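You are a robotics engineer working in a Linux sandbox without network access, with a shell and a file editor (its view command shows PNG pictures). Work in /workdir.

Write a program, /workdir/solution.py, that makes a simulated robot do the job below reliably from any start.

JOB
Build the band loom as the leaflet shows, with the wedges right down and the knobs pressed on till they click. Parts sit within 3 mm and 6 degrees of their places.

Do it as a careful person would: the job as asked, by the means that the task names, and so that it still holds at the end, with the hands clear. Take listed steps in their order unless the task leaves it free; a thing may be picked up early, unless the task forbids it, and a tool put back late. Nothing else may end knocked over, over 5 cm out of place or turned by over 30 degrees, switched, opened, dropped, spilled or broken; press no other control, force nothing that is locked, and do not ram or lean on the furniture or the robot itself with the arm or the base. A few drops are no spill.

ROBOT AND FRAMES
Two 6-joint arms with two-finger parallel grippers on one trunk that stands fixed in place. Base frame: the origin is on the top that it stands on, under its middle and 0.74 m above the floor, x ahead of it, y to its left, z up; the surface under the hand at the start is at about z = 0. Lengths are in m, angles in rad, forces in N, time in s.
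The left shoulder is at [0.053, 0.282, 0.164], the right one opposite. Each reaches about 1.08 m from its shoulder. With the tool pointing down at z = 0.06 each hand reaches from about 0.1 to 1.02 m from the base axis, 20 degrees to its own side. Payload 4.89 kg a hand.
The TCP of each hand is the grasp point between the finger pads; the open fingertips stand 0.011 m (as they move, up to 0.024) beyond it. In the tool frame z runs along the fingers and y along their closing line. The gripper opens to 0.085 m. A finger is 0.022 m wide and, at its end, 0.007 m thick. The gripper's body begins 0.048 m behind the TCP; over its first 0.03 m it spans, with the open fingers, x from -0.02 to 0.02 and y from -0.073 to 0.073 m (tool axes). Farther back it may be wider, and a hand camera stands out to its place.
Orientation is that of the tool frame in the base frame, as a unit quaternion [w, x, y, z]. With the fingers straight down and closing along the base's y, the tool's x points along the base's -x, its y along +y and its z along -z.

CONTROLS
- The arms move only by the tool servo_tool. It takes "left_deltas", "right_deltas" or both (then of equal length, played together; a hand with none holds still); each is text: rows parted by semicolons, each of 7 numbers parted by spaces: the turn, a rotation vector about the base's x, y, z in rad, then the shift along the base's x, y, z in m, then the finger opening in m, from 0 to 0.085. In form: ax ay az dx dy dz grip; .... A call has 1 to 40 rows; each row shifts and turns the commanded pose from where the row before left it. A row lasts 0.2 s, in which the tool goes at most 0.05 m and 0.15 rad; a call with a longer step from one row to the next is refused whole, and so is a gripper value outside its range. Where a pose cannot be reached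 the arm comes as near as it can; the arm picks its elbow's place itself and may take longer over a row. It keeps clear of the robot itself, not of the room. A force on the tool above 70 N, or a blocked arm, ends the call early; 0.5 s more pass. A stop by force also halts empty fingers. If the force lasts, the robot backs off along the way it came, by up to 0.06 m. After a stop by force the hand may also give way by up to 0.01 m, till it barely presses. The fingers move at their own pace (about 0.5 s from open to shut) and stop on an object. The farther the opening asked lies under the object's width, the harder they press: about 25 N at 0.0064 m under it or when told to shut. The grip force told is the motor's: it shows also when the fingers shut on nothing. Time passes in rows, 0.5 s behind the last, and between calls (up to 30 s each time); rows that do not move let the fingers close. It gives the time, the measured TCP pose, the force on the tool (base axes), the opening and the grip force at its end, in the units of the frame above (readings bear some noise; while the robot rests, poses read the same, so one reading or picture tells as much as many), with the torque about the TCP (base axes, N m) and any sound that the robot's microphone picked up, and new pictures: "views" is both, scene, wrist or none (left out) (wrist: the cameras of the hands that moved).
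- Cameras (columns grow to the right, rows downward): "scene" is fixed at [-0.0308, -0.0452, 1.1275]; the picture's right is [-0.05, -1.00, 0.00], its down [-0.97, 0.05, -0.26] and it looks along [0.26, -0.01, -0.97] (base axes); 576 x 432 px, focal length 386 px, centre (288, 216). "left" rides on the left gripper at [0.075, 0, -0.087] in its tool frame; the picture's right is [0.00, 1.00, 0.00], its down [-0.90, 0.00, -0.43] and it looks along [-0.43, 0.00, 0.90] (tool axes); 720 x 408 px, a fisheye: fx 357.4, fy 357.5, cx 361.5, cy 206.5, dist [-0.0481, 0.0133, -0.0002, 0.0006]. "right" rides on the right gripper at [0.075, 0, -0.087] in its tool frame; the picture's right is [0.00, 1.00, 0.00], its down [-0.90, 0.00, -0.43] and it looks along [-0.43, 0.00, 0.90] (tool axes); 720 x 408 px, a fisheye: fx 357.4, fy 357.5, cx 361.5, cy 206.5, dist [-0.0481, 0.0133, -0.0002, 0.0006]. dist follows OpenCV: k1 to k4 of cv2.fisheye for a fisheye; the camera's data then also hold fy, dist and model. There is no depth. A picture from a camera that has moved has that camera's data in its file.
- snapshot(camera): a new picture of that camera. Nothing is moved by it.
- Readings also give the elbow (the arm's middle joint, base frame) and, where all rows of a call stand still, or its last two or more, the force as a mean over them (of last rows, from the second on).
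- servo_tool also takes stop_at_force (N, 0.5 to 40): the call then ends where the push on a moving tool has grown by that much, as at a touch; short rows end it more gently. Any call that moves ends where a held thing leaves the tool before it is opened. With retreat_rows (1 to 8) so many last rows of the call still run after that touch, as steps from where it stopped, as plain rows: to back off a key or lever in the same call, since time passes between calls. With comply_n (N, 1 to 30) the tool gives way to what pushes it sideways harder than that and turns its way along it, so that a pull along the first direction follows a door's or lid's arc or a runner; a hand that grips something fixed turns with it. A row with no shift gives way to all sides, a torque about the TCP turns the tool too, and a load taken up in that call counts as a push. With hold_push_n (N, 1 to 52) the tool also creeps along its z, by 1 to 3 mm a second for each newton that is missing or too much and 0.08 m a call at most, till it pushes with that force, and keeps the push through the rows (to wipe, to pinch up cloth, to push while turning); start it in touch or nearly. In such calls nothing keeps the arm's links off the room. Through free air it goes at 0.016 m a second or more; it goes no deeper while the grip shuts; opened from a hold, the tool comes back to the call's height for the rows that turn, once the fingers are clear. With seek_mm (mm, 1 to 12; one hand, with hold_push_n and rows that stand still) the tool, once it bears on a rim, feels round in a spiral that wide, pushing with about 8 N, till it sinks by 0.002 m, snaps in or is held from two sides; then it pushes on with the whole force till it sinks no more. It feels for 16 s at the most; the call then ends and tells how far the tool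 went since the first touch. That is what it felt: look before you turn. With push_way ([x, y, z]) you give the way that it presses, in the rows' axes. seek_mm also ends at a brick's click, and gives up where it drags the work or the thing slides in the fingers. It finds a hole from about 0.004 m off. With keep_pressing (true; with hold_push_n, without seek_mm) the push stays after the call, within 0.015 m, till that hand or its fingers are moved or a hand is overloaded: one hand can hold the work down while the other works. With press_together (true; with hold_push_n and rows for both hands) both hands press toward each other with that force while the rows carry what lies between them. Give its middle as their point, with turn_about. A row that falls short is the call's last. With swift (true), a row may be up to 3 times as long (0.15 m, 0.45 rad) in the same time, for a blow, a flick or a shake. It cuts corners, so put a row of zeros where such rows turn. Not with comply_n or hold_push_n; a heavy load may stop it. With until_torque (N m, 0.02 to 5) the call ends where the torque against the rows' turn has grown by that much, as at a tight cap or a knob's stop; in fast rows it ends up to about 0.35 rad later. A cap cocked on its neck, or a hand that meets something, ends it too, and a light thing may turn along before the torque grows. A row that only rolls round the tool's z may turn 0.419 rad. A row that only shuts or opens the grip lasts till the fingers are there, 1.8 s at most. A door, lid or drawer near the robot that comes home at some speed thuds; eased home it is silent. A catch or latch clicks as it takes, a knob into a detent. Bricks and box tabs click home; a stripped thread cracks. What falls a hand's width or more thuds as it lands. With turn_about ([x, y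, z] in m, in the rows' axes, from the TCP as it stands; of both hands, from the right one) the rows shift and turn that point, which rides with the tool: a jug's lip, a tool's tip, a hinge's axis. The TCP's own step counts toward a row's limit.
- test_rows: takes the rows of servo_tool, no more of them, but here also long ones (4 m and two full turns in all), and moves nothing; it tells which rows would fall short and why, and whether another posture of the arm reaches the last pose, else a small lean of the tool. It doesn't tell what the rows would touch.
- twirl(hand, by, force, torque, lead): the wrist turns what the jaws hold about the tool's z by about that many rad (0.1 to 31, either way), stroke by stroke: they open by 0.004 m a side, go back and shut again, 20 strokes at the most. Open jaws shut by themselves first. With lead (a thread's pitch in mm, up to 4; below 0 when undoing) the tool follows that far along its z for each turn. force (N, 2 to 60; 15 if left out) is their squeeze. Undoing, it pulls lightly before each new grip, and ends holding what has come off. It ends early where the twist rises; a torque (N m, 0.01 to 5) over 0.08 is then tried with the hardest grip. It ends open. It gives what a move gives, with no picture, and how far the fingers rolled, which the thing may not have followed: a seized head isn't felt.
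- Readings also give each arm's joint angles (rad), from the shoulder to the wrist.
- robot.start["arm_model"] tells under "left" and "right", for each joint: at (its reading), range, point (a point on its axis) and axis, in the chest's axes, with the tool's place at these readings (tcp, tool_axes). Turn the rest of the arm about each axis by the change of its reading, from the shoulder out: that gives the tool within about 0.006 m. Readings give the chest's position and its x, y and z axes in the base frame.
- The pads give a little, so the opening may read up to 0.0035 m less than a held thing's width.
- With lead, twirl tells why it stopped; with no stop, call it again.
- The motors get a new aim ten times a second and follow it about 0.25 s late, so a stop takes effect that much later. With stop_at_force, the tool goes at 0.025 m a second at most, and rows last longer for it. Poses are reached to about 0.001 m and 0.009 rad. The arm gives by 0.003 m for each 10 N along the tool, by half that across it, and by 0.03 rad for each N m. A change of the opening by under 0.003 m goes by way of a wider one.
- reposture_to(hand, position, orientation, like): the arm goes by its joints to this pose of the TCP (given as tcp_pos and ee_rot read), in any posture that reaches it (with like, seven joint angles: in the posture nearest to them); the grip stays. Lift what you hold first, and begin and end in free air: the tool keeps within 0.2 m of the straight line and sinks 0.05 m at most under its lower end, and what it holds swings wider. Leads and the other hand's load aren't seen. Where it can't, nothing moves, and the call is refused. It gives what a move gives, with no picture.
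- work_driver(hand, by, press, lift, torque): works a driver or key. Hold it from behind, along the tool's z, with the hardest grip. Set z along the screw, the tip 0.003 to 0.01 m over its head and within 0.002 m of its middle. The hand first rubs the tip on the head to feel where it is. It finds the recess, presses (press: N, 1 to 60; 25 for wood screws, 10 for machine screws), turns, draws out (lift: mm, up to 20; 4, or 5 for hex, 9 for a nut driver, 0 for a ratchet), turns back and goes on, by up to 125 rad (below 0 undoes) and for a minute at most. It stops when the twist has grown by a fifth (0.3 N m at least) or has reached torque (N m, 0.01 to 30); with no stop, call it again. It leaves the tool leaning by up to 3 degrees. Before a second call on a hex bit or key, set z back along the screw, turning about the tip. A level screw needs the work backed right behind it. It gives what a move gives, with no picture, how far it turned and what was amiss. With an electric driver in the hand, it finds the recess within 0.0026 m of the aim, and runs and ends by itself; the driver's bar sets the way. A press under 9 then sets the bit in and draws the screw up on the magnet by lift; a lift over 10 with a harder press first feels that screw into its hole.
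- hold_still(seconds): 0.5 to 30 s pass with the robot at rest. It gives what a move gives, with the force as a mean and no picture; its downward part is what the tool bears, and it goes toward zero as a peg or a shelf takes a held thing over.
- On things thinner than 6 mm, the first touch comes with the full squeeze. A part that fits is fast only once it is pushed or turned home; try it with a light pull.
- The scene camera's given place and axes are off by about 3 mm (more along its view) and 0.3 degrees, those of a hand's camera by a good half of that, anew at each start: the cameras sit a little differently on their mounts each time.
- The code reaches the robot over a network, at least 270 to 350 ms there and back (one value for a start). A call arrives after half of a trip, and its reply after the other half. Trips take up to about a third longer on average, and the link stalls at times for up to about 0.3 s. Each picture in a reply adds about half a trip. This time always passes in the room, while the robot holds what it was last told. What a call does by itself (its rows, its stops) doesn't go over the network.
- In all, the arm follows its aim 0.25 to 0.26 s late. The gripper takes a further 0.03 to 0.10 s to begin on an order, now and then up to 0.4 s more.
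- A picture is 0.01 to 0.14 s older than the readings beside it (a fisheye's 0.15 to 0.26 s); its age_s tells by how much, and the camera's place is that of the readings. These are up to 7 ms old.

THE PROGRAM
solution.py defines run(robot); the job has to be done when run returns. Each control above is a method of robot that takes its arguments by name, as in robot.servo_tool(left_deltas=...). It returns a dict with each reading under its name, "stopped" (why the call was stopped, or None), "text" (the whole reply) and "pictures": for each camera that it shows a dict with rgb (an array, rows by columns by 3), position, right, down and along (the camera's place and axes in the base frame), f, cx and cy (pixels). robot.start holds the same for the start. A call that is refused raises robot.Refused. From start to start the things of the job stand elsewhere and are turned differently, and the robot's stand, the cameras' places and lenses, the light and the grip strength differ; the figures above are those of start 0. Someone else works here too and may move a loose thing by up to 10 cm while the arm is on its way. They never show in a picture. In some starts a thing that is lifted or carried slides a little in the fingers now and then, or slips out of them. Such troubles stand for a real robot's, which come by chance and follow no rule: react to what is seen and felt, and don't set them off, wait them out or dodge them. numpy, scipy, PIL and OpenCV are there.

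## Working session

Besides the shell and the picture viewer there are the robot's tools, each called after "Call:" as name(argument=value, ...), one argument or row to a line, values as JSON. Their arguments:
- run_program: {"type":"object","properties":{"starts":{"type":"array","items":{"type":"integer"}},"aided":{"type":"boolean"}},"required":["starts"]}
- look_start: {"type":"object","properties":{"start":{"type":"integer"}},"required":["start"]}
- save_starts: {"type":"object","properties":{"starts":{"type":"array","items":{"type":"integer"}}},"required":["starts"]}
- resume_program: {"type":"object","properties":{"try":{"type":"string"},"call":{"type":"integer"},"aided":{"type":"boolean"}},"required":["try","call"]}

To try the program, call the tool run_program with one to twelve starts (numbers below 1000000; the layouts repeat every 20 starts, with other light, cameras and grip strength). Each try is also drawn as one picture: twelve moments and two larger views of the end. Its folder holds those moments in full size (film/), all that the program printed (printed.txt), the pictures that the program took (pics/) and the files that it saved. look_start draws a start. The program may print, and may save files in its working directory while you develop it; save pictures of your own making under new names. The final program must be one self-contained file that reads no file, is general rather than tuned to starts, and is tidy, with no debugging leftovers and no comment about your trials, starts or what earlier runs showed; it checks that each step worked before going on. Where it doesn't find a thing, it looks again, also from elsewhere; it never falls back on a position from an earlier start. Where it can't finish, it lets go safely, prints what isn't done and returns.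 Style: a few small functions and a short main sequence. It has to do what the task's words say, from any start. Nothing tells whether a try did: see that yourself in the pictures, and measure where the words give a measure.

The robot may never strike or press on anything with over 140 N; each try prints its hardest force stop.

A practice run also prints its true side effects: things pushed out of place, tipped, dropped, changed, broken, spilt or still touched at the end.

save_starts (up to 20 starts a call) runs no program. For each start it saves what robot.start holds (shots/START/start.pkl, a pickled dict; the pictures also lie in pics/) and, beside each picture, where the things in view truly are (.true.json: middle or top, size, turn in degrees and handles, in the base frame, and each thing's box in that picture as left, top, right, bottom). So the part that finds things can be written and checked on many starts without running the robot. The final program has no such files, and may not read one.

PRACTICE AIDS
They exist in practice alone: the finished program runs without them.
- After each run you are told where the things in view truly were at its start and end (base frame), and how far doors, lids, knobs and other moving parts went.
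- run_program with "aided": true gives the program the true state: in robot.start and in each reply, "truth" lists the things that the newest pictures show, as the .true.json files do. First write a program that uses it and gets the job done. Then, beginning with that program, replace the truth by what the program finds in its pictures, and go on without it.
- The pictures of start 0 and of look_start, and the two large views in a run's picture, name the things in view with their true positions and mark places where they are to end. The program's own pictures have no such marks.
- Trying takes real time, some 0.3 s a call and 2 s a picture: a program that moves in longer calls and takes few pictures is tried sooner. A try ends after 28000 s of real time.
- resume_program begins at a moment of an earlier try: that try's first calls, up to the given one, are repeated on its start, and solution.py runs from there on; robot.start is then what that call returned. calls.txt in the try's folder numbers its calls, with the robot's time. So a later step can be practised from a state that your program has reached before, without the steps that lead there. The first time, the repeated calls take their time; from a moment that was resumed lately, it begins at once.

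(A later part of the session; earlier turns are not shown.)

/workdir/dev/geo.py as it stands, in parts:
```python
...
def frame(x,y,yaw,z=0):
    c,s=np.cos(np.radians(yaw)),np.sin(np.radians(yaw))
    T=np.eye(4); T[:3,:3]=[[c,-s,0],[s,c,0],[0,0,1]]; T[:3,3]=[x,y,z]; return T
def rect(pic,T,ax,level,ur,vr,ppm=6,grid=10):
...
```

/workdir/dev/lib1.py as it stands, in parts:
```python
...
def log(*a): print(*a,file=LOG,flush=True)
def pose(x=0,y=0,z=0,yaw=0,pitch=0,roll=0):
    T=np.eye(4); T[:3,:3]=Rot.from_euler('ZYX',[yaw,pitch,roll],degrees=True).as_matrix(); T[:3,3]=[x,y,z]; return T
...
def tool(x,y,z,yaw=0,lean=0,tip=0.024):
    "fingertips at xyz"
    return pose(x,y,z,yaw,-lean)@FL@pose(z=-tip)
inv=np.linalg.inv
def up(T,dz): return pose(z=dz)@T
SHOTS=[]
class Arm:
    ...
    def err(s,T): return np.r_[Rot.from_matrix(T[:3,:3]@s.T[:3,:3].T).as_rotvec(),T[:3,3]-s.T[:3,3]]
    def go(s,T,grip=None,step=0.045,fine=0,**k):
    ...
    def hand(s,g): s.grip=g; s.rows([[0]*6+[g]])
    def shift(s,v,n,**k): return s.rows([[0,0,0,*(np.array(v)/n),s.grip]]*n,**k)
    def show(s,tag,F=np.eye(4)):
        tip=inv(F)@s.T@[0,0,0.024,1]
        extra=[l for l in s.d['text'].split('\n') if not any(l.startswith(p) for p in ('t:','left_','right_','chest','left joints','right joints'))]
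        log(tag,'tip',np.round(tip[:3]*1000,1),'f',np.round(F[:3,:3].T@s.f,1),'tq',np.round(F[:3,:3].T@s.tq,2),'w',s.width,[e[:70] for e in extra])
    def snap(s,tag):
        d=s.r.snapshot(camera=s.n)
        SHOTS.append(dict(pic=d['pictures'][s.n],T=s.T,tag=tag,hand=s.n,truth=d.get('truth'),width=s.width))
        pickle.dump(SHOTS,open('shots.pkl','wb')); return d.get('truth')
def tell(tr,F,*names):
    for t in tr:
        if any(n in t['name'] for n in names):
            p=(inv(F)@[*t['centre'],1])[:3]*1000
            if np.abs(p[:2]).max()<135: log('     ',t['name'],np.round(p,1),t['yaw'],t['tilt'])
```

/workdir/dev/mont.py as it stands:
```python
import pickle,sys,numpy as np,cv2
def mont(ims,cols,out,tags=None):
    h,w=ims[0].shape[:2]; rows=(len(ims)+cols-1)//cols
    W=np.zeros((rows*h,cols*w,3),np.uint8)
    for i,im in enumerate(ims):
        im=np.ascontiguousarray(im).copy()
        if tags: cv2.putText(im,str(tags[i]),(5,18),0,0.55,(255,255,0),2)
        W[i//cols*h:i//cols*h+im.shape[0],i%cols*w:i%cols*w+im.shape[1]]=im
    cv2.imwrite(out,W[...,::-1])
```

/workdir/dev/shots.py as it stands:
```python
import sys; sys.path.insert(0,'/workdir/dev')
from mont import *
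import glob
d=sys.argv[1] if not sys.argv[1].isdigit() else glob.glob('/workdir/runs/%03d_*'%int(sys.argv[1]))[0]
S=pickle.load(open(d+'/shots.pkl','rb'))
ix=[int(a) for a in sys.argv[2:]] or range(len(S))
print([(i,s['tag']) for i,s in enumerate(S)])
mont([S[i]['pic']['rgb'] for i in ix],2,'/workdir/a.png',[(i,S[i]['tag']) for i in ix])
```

```bash
cd /workdir
cat > solution.py <<'E'
import sys,os; sys.path.insert(0,'/workdir/dev')
from lib1 import *
def run(robot):
    r=Arm(robot,'right'); l=Arm(robot,'left'); r.grip=0; l.grip=0
    F=pose(0.2893,-0.06,0,-102.2)
    r.show('r',F); l.show('l',F)
    l.shift(F[:3,0]*-0.01,1); l.shift([0,0,0.2],5); l.go(tool(0.4,0.4,0.3))
    tell(r.snap('a'),F,'knob','beam','base')
    k=(inv(F)@r.T)[:3,3]; log(k, np.round((inv(F)@r.T)[:3,:3],2))
    r.shift(F[:3,0]*(0.0945-k[0]),10); r.show('in',F); tell(r.snap('b'),F,'knob','beam','base')
    r.hand(0.055); r.shift([0,0,0.07],3); tr=r.snap('c'); tell(tr,F,'knob','beam','base')
    b=[t for t in tr if t['name']=='loom base'][0]; F=pose(*b['centre'][:2],0,-102.2 if abs(b['yaw']+102)<1 else b['yaw'])
    s=np.sign(k[1])
    P=F@tool(0.0845,s*0.069,0.044,90)
    r.go(up(P,0.07),grip=0.058,fine=2); r.go(P,step=0.01,stop_at_force=6); r.show('down',F); tell(r.snap('d'),F,'knob','beam','base')
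    for g in (0.044,0.039,0.035,0.031,0.0):
        r.hand(g); r.show('g%.3f'%g,F); log(r.d['right_gripper_force'])
    tell(r.snap('e'),F,'knob','beam','base')
    r.hand(0.055); r.shift([0,0,0.07],3); tell(r.snap('f'),F,'knob','beam','base')
    # pole
    r.go(tool(0.3,-0.2,0.3),grip=0.03); r.go(tool(0.25,-0.05,0.25,0,-25)); r.snap('pole')
    r.go(tool(0.25,-0.2,0.25,40,-25)); r.snap('pole')
    r.go(tool(0.25,-0.1,0.25))
    for x,y,z,yaw in [(0.14,0,0.05,0),(0.10,0,0.05,0),(0.07,0,0.05,0),(0.04,0,0.05,0),(0.14,0,0.05,90),(0.12,0,0.05,90),(0.10,0,0.05,90),(0.07,0,0.05,90),(0.0,-0.06,0.05,90),(0.0,-0.1,0.05,90),(0.1,0,0.2,90)]:
        e=r.err(tool(x,y,z,yaw)); d=robot.test_rows(right_deltas=' '.join('%.5f'%v for v in [*e,0.03])); log(x,y,z,yaw,d['text'][:230])
E
```

```text
(no output)
```

Call:
resume_program(
  try="runs/008_start0",
  call=199,
  aided=true,
)

```text
start 0: the program ran to its end; ended at 313 s after 40 calls; force stops 0; side effects: none; picture: runs/016_start0/film.png
truly, at the start (base frame, m): loom base middle [0.29, -0.06, 0.016], turned -102.0 degrees; loom side middle [0.296, 0.104, 0.033], turned -99.0 degrees; loom side middle [0.335, -0.229, 0.033], turned -88.0 degrees; loom wedge middle [0.159, 0.182, 0.045], turned -83.0 degrees; loom wedge middle [0.208, 0.188, 0.045], turned -83.0 degrees; loom wedge middle [0.258, 0.194, 0.045], turned -83.0 degrees; loom wedge middle [0.308, 0.2, 0.045], turned -83.0 degrees; heddle middle [0.225, 0.26, 0.05], turned 7.0 degrees; loom beam middle [0.318, -0.287, 0.02], turned -89.0 degrees; loom beam middle [0.319, -0.342, 0.02], turned -89.0 degrees; stick shuttle middle [0.269, -0.504, 0.014], turned 4.0 degrees; beam knob middle [0.441, 0.007, 0.008], turned -9.0 degrees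; beam knob middle [0.463, -0.137, 0.008], turned -81.0 degrees; loom leaflet middle [0.599, -0.07, 0.133], turned -90.0 degrees; beam holder middle [0.327, -0.339, 0.013], turned -89.0 degrees; yarn peg middle [0.43, 0.38, 0.058], turned -90.0 degrees
truly, at the end (base frame, m): loom base middle [0.288, -0.053, 0.016], turned -99.0 degrees; loom side middle [0.3, 0.019, 0.033], turned -98.0 degrees; loom side middle [0.276, -0.126, 0.033], turned -99.0 degrees; loom wedge middle [0.242, -0.131, 0.049], turned -99.0 degrees; loom wedge middle [0.308, -0.142, 0.049], turned -99.0 degrees; loom wedge middle [0.268, 0.035, 0.049], turned -98.0 degrees; loom wedge middle [0.335, 0.025, 0.049], turned -98.0 degrees; heddle middle [0.225, 0.261, 0.05], turned 7.0 degrees; loom beam middle [0.378, -0.073, 0.052], turned -9.0 degrees; loom beam middle [0.196, -0.047, 0.052], turned -9.0 degrees; stick shuttle middle [0.269, -0.504, 0.014], turned 4.0 degrees; beam knob middle [0.441, 0.007, 0.008], turned -9.0 degrees; beam knob middle [0.364, -0.157, 0.052], turned -9.0 degrees; yarn peg middle [0.43, 0.38, 0.058], turned -90.0 degrees; yarn peg middle [0.37, 0.38, 0.058], turned -90.0 degrees; yarn peg middle [0.31, 0.38, 0.058], turned -90.0 degrees
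```

```bash
cd /workdir; cut -c1-260 runs/016_start0/log.txt; python3 dev/shots.py 16 2 3 4 5 6 7
```

```text
r tip [120.4  92.6  58.4] f [-0.   0.6  0. ] tq [-0.01 -0.02  0.03] w 0.0392 []
l tip [-93.3  91.6  42. ] f [-0.9  0.2 -0.4] tq [-0.01  0.02  0.  ] w 0.0 []
      loom base [ 1.  -0.1 16. ] -102.0 0
      loom beam [13.  91.5 52. ] -12.0 90
      loom beam [  8.5 -91.6  52. ] -12.0 90
      beam knob [-97.5 134.1   8. ] -9.0 0
      beam knob [120.   93.2  52. ] -13.0 90
[0.13730896 0.09271057 0.0755    ] [[ 0.71  0.01 -0.7 ]
 [ 0.01 -1.   -0.01]
 [-0.7  -0.   -0.71]]
in tip [77.6 92.2 59.4] f [ 2.3  1.2 -0.5] tq [ 0.04 -0.02 -0.02] w 0.0392 []
      loom base [-8.7 -2.2 16. ] -99.0 0
      loom beam [-8. 89. 53.] -10.0 90
      loom beam [  5.1 -94.4  52. ] -10.0 90
      beam knob [-97.5 134.1   8. ] -9.0 0
      beam knob [77.3 92.1 53. ] -13.0 90
      loom base [-8.7 -2.2 16. ] -99.0 0
      loom beam [-8. 89. 52.] -10.0 90
      loom beam [  5.1 -94.4  52. ] -10.0 90
      beam knob [-97.5 134.1   8. ] -9.0 0
      beam knob [79.2 92.5 51. ] -10.0 90
   go right ['0.5/7', '1.0/6'] [-3.7  4.3  1.1 -0.6  0.1  0. ] None
down tip [84.8 67.8 43.6] f [-0.1 -1.1 -0.1] tq [0.01 0.01 0.03] w 0.0578 []
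      loom base [ 0.  0. 16.] -99.0 0
      loom beam [ 5.7 92.  52. ] -10.0 90
      loom beam [  8.6 -92.8  52. ] -10.0 90
      beam knob [93.  90.7 51. ] -10.0 90
g0.044 tip [84.8 67.9 43.8] f [ 0.7  0.2 -0.1] tq [0.01 0.04 0.02] w 0.0444 []
0.2
g0.039 tip [84.8 67.9 43.7] f [0.9 0.1 0.2] tq [-0.01 -0.02 -0.02] w 0.0391 []
0.2
g0.035 tip [84.6 67.9 43.8] f [-2.2  0.6  0.9] tq [ 0.04  0.03 -0.01] w 0.0352 []
0.5
g0.031 tip [84.3 67.9 43.9] f [-0.8 -0.1  1.3] tq [-0.02  0.04 -0.04] w 0.0325 []
2.3
g0.000 tip [83.9 68.3 43.9] f [-0.8 -0.5  3.4] tq [ 0.02  0.06 -0.17] w 0.0299 ['heard: snap']
24.7
      loom base [ 2.1 -0.7 16. ] -99.0 0
      loom beam [ 6.8 91.2 52. ] -9.0 90
      loom beam [ 10.6 -92.5  52. ] -9.0 90
      beam knob [91.  90.3 52. ] -9.0 90
      loom base [ 2.1 -0.7 16. ] -99.0 0
      loom beam [ 7.8 91.3 52. ] -9.0 90
      loom beam [ 10.6 -92.5  52. ] -9.0 90
      beam knob [93.  90.7 52. ] -9.0 90
0.14 0 0.05 0 every row is in reach
0.1 0 0.05 0 every row is in reach
0.07 0 0.05 0 right hand would fall short: row 1 (row 1: the arm would meet the robot's body; short by 0.034 m and 0.0 rad; no clear posture reaches the last pose from here; it does with the tool turned by [0.0, 0.262, 0.0] rad about the base a
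0.04 0 0.05 0 right hand would fall short: row 1 (row 1: the arm would meet the robot's body; short by 0.067 m and 0.0 rad; no clear posture reaches the last pose from here)
0.14 0 0.05 90 every row is in reach
0.12 0 0.05 90 every row is in reach
0.1 0 0.05 90 every row is in reach
0.07 0 0.05 90 right hand would fall short: row 1 (row 1: the arm would meet the robot's body; short by 0.005 m and 0.035 rad; no clear posture reaches the last pose from here; it does with the tool turned by [-0.192, 0.192, 0.0] rad about the b
0.0 -0.06 0.05 90 right hand would fall short: row 1 (row 1: the arm would meet the robot's body; short by 0.017 m and 0.087 rad; no clear posture reaches the last pose from here; it does with the tool turned by [0.262, 0.0, 0.0] rad about the base
0.0 -0.1 0.05 90 every row is in reach
0.1 0 0.2 90 every row is in reach
[(0, 'a'), (1, 'b'), (2, 'c'), (3, 'd'), (4, 'e'), (5, 'f'), (6, 'pole'), (7, 'pole')]
```

View /workdir/a.png

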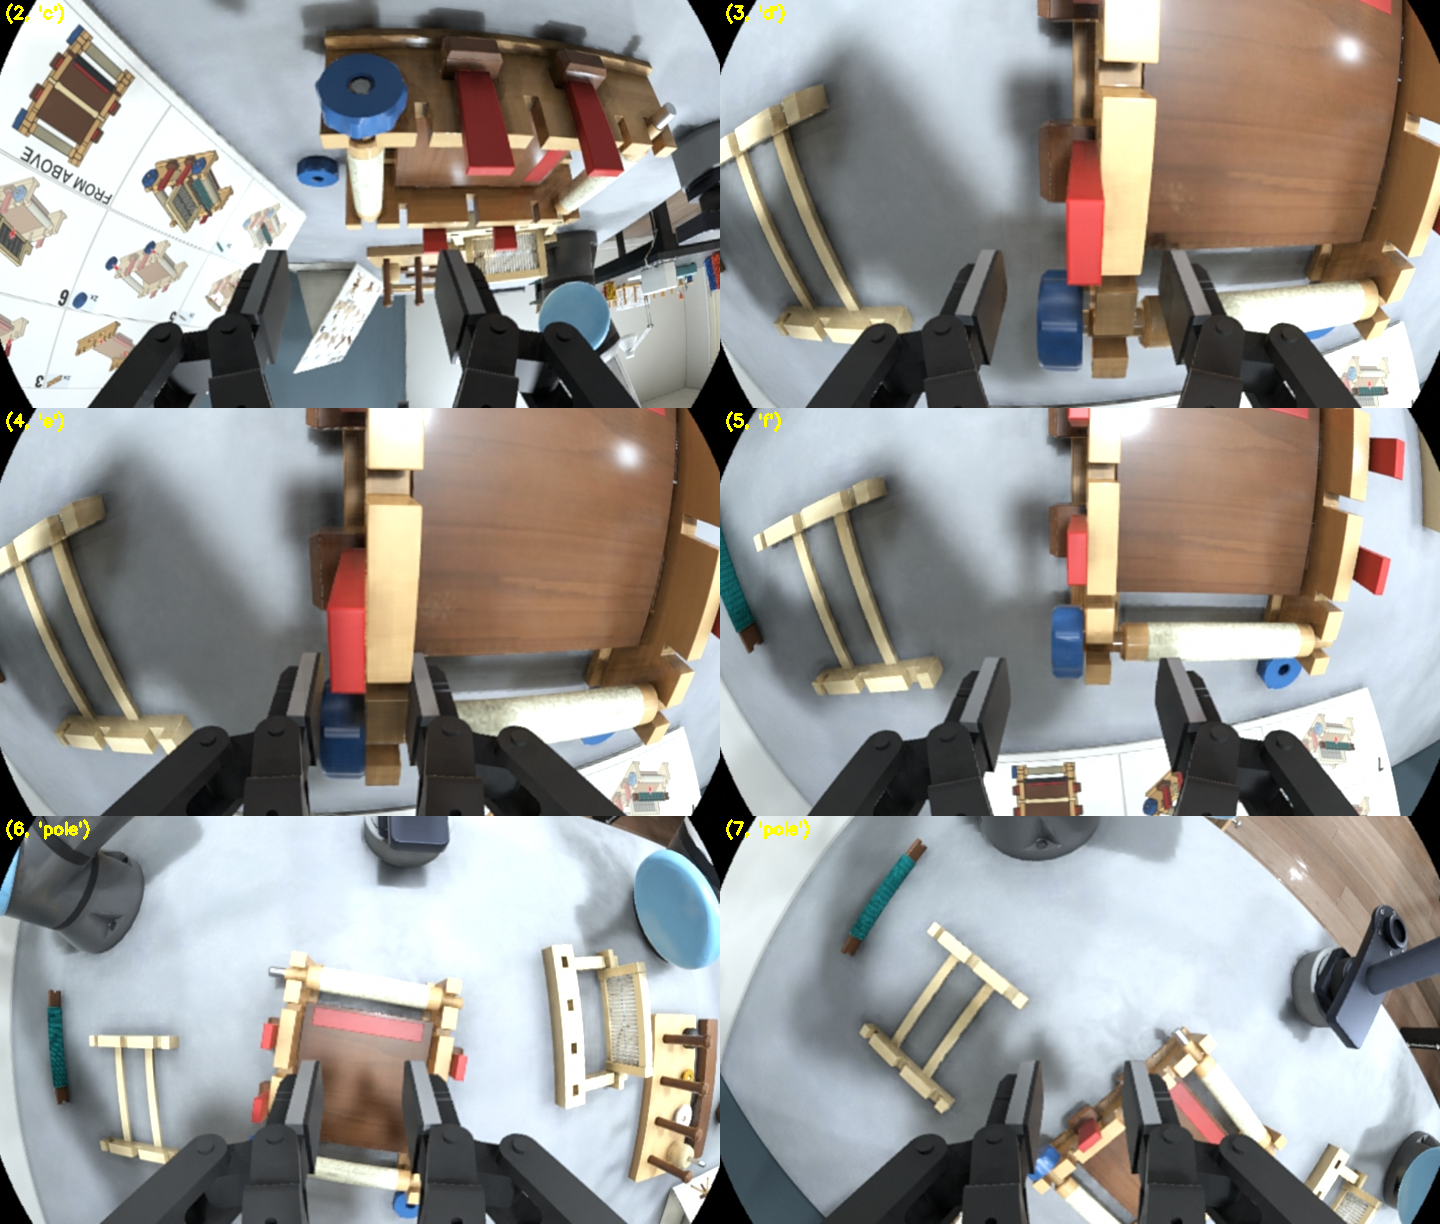

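```bash
cd /workdir
cat > solution.py <<'E'
import sys,os; sys.path.insert(0,'/workdir/dev')
from lib1 import *
def run(robot):
    r=Arm(robot,'right'); l=Arm(robot,'left')
    l.go(tool(0.42,0.40,0.3)); r.go(tool(0.36,-0.3,0.3))
    # holders
    for x,y,z,yaw,lean in [(0.30,0.23,0.14,0,-10),(0.23,0.25,0.13,90,0),(0.25,0.22,0.12,60,10)]:
        l.go(tool(x,y,z,yaw,lean),fine=1); l.snap('rack')
    l.go(tool(0.42,0.40,0.3))
    for x,y,z,yaw,lean in [(0.37,-0.34,0.12,0,-10),(0.33,-0.40,0.10,-90,0),(0.29,-0.50,0.07,-60,0)]:
        r.go(tool(x,y,z,yaw,lean),fine=1); r.snap('cradle')
    r.go(tool(0.4,-0.4,0.3))
    l.go(tool(0.36,0.2,0.22,-90,0)); 
    r.go(tool(0.36,-0.03,0.30,90,55),fine=1)
    def both(tag):
        robot.hold_still(seconds=1); r.snap(tag); SHOTS[-1]['other']=l.T.copy(); SHOTS[-1]['ow']=l.width; pickle.dump(SHOTS,open('shots.pkl','wb'))
    for g in (0.012,0.03,0.055):
        l.hand(g); both('hand')
    l.go(tool(0.36,0.2,0.22,0,0),fine=1); both('handside')
E
```

```text
(no output)
```

Call:
run_program(
  starts=[0],
  aided=true,
)

```text
start 0: the program ran to its end; ended at 56 s after 38 calls; force stops 0; side effects: none; picture: runs/017_start0/film.png
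truly, at the start (base frame, m): loom base middle [0.29, -0.06, 0.016], turned -102.0 degrees; loom side middle [0.296, 0.104, 0.033], turned -99.0 degrees; loom side middle [0.335, -0.229, 0.033], turned -88.0 degrees; loom wedge middle [0.159, 0.182, 0.045], turned -83.0 degrees; loom wedge middle [0.208, 0.188, 0.045], turned -83.0 degrees; loom wedge middle [0.258, 0.194, 0.045], turned -83.0 degrees; loom wedge middle [0.308, 0.2, 0.045], turned -83.0 degrees; heddle middle [0.225, 0.26, 0.05], turned 7.0 degrees; loom beam middle [0.318, -0.287, 0.02], turned -89.0 degrees; loom beam middle [0.319, -0.342, 0.02], turned -89.0 degrees; stick shuttle middle [0.269, -0.504, 0.014], turned 4.0 degrees; beam knob middle [0.441, 0.007, 0.008], turned -9.0 degrees; beam knob middle [0.463, -0.137, 0.008], turned -81.0 degrees; loom leaflet middle [0.599, -0.07, 0.133], turned -90.0 degrees; beam holder middle [0.327, -0.339, 0.013], turned -89.0 degrees; yarn peg middle [0.43, 0.38, 0.058], turned -90.0 degrees
truly, at the end (base frame, m): loom base middle [0.29, -0.06, 0.016], turned -102.0 degrees; loom side middle [0.296, 0.104, 0.033], turned -99.0 degrees; loom side middle [0.335, -0.229, 0.033], turned -88.0 degrees; loom wedge middle [0.159, 0.182, 0.045], turned -83.0 degrees; loom wedge middle [0.208, 0.188, 0.045], turned -83.0 degrees; loom wedge middle [0.258, 0.194, 0.045], turned -83.0 degrees; loom wedge middle [0.308, 0.2, 0.045], turned -83.0 degrees; heddle middle [0.225, 0.26, 0.05], turned 7.0 degrees; loom beam middle [0.318, -0.287, 0.02], turned -89.0 degrees; loom beam middle [0.319, -0.342, 0.02], turned -89.0 degrees; stick shuttle middle [0.269, -0.504, 0.014], turned 4.0 degrees; beam knob middle [0.441, 0.007, 0.008], turned -9.0 degrees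; yarn peg middle [0.37, 0.38, 0.058], turned -90.0 degrees; yarn peg middle [0.31, 0.38, 0.058], turned -90.0 degrees; yarn peg middle [0.43, 0.38, 0.058], turned -90.0 degrees; wedge holder middle [0.229, 0.228, 0.014], turned -83.0 degrees
```

```bash
cd /workdir; cat runs/017_start0/log.txt | cut -c1-200| grep -v None; python3 - <<'E'
import sys,pickle; sys.path.insert(0,'dev')
import numpy as np,cv2
from geo import *
S=pickle.load(open('runs/017_start0/shots.pkl','rb'))
for s in S:
    for t in s['truth']:
        if 'holder' in t['name']: print(t)
mont([s['pic']['rgb'] for s in S[:6]],2,'a.png',[s['tag'] for s in S])
ims=[]
for s in S[6:9]:
    ims.append(rect(s['pic'],s['other'],'yz',0,(-90,90),(-150,30),3))
s=S[9]; ims.append(rect(s['pic'],s['other'],'xz',0,(-60,120),(-150,30),3))
mont(ims,2,'b.png')
E
```

```text
{'name': 'wedge holder', 'centre': [0.229, 0.228, 0.014], 'size': [0.105, 0.19, 0.028], 'yaw': -83.0, 'tilt': 0, 'foot_top_z': [0.0, 0.028]}
{'name': 'wedge holder', 'centre': [0.229, 0.228, 0.014], 'size': [0.105, 0.19, 0.028], 'yaw': -83.0, 'tilt': 0, 'foot_top_z': [0.0, 0.028]}
{'name': 'wedge holder', 'centre': [0.229, 0.228, 0.014], 'size': [0.105, 0.19, 0.028], 'yaw': -83.0, 'tilt': 0, 'foot_top_z': [0.0, 0.028]}
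{'name': 'beam holder', 'centre': [0.327, -0.339, 0.013], 'size': [0.14, 0.159, 0.025], 'yaw': -89.0, 'tilt': 0, 'foot_top_z': [0.0, 0.025]}
{'name': 'beam holder', 'centre': [0.327, -0.339, 0.013], 'size': [0.14, 0.159, 0.025], 'yaw': -89.0, 'tilt': 0, 'foot_top_z': [0.0, 0.025]}
{'name': 'beam holder', 'centre': [0.327, -0.339, 0.013], 'size': [0.14, 0.159, 0.025], 'yaw': -89.0, 'tilt': 0, 'foot_top_z': [0.0, 0.025]}
```

View /workdir/a.png

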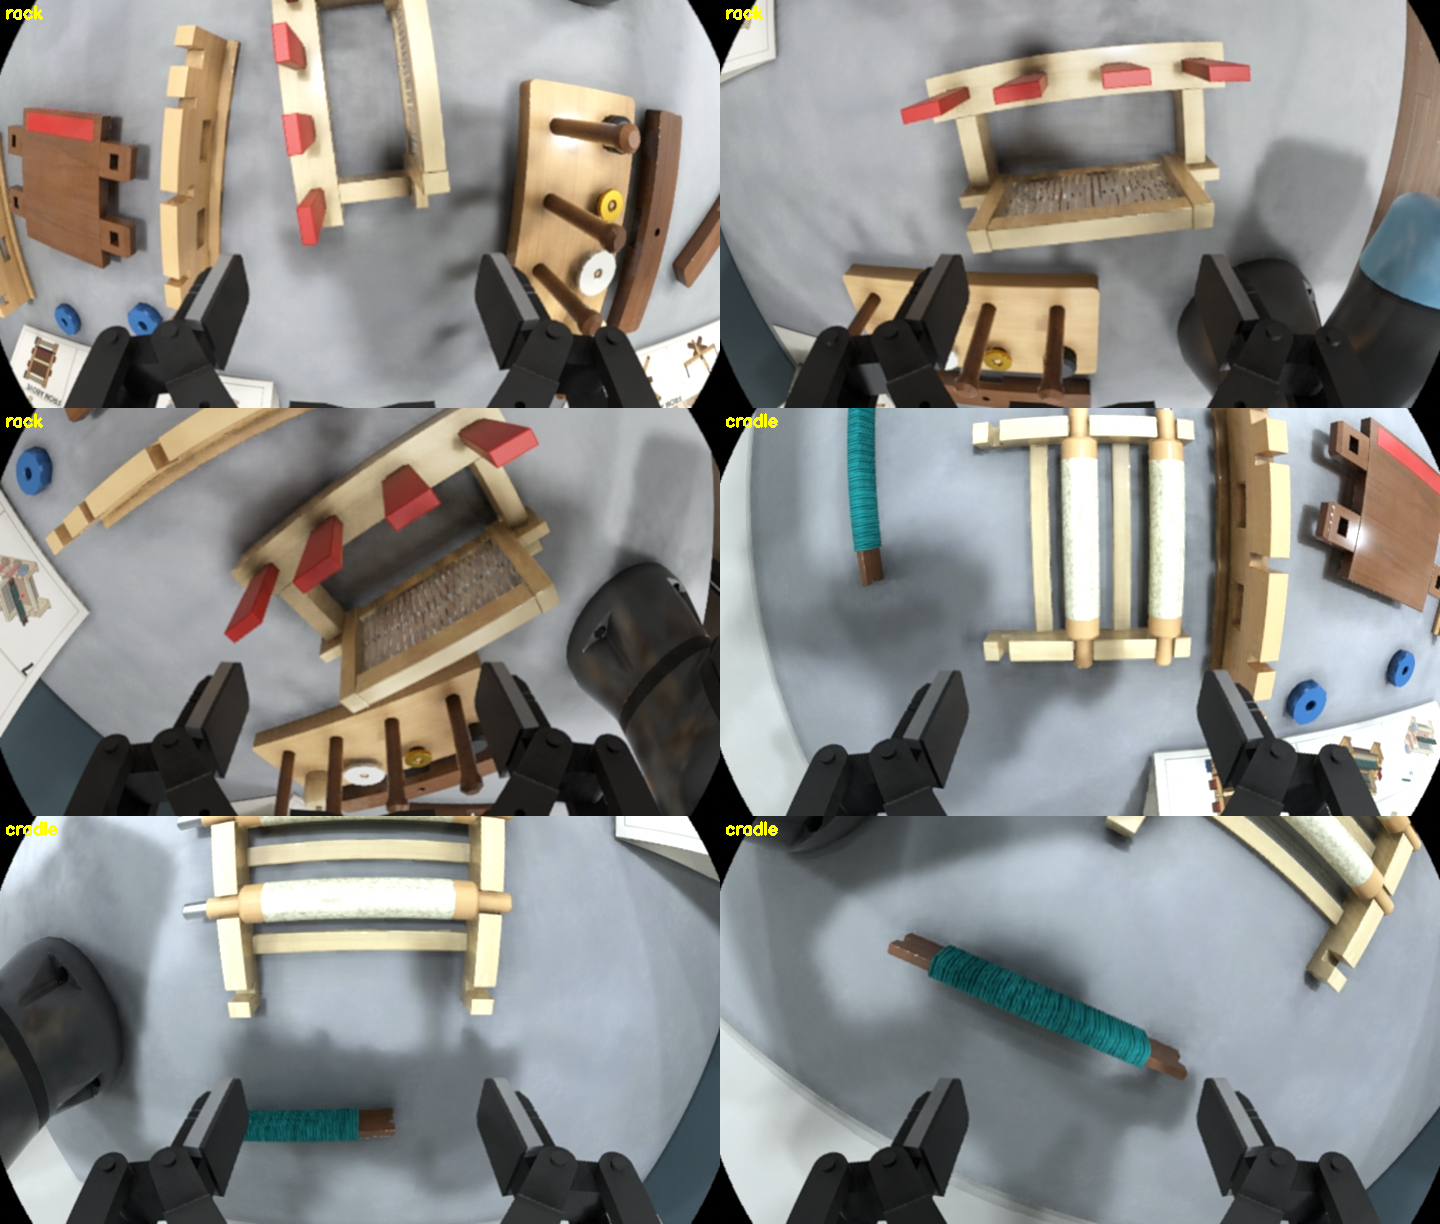

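View /workdir/b.png

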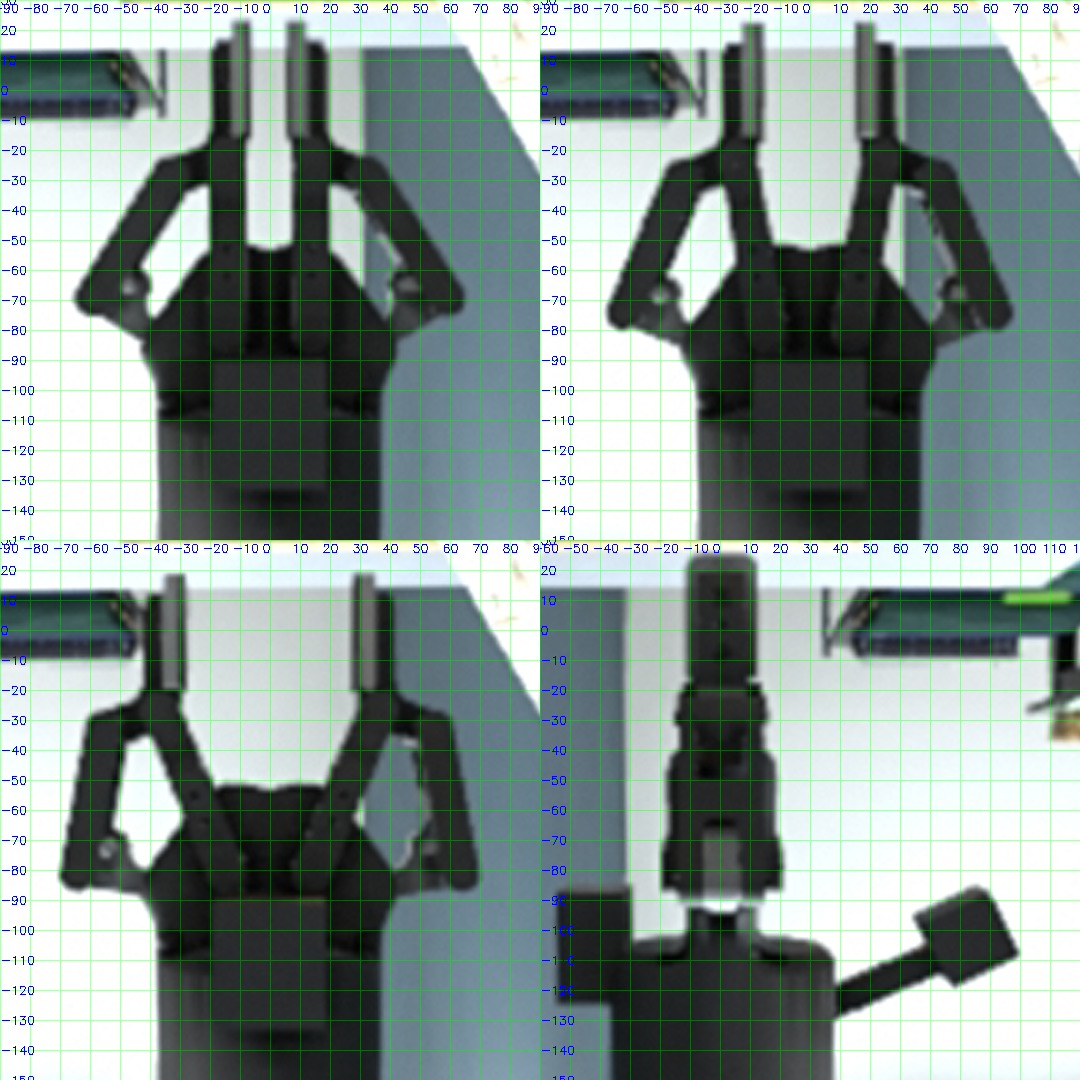

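```bash
cd /workdir
python3 - <<'E'
import sys,pickle; sys.path.insert(0,'dev')
import numpy as np,cv2
from geo import *
S=pickle.load(open('runs/017_start0/shots.pkl','rb'))
R=frame(0.229,0.228,7); C=frame(0.327,-0.339,1); H=frame(0.225,0.26,7); U=frame(0.269,-0.504,4)
ims=[rect(S[1]['pic'],R,'xy',28,(-105,105),(-60,60),3.4),rect(S[2]['pic'],H,'xz',-6,(-105,105),(-10,110),3.4),
rect(S[4]['pic'],C,'xy',25,(-105,105),(-80,40),3.4),rect(S[4]['pic'],C,'xy',10,(-105,105),(-80,40),3.4),
rect(S[0]['pic'],R,'xy',28,(-105,105),(-60,60),3.4),rect(S[5]['pic'],U,'xz',2.5,(-105,105),(-40,80),3.4)]
mont(ims,2,'b.png')
E
```

```text
(no output)
```

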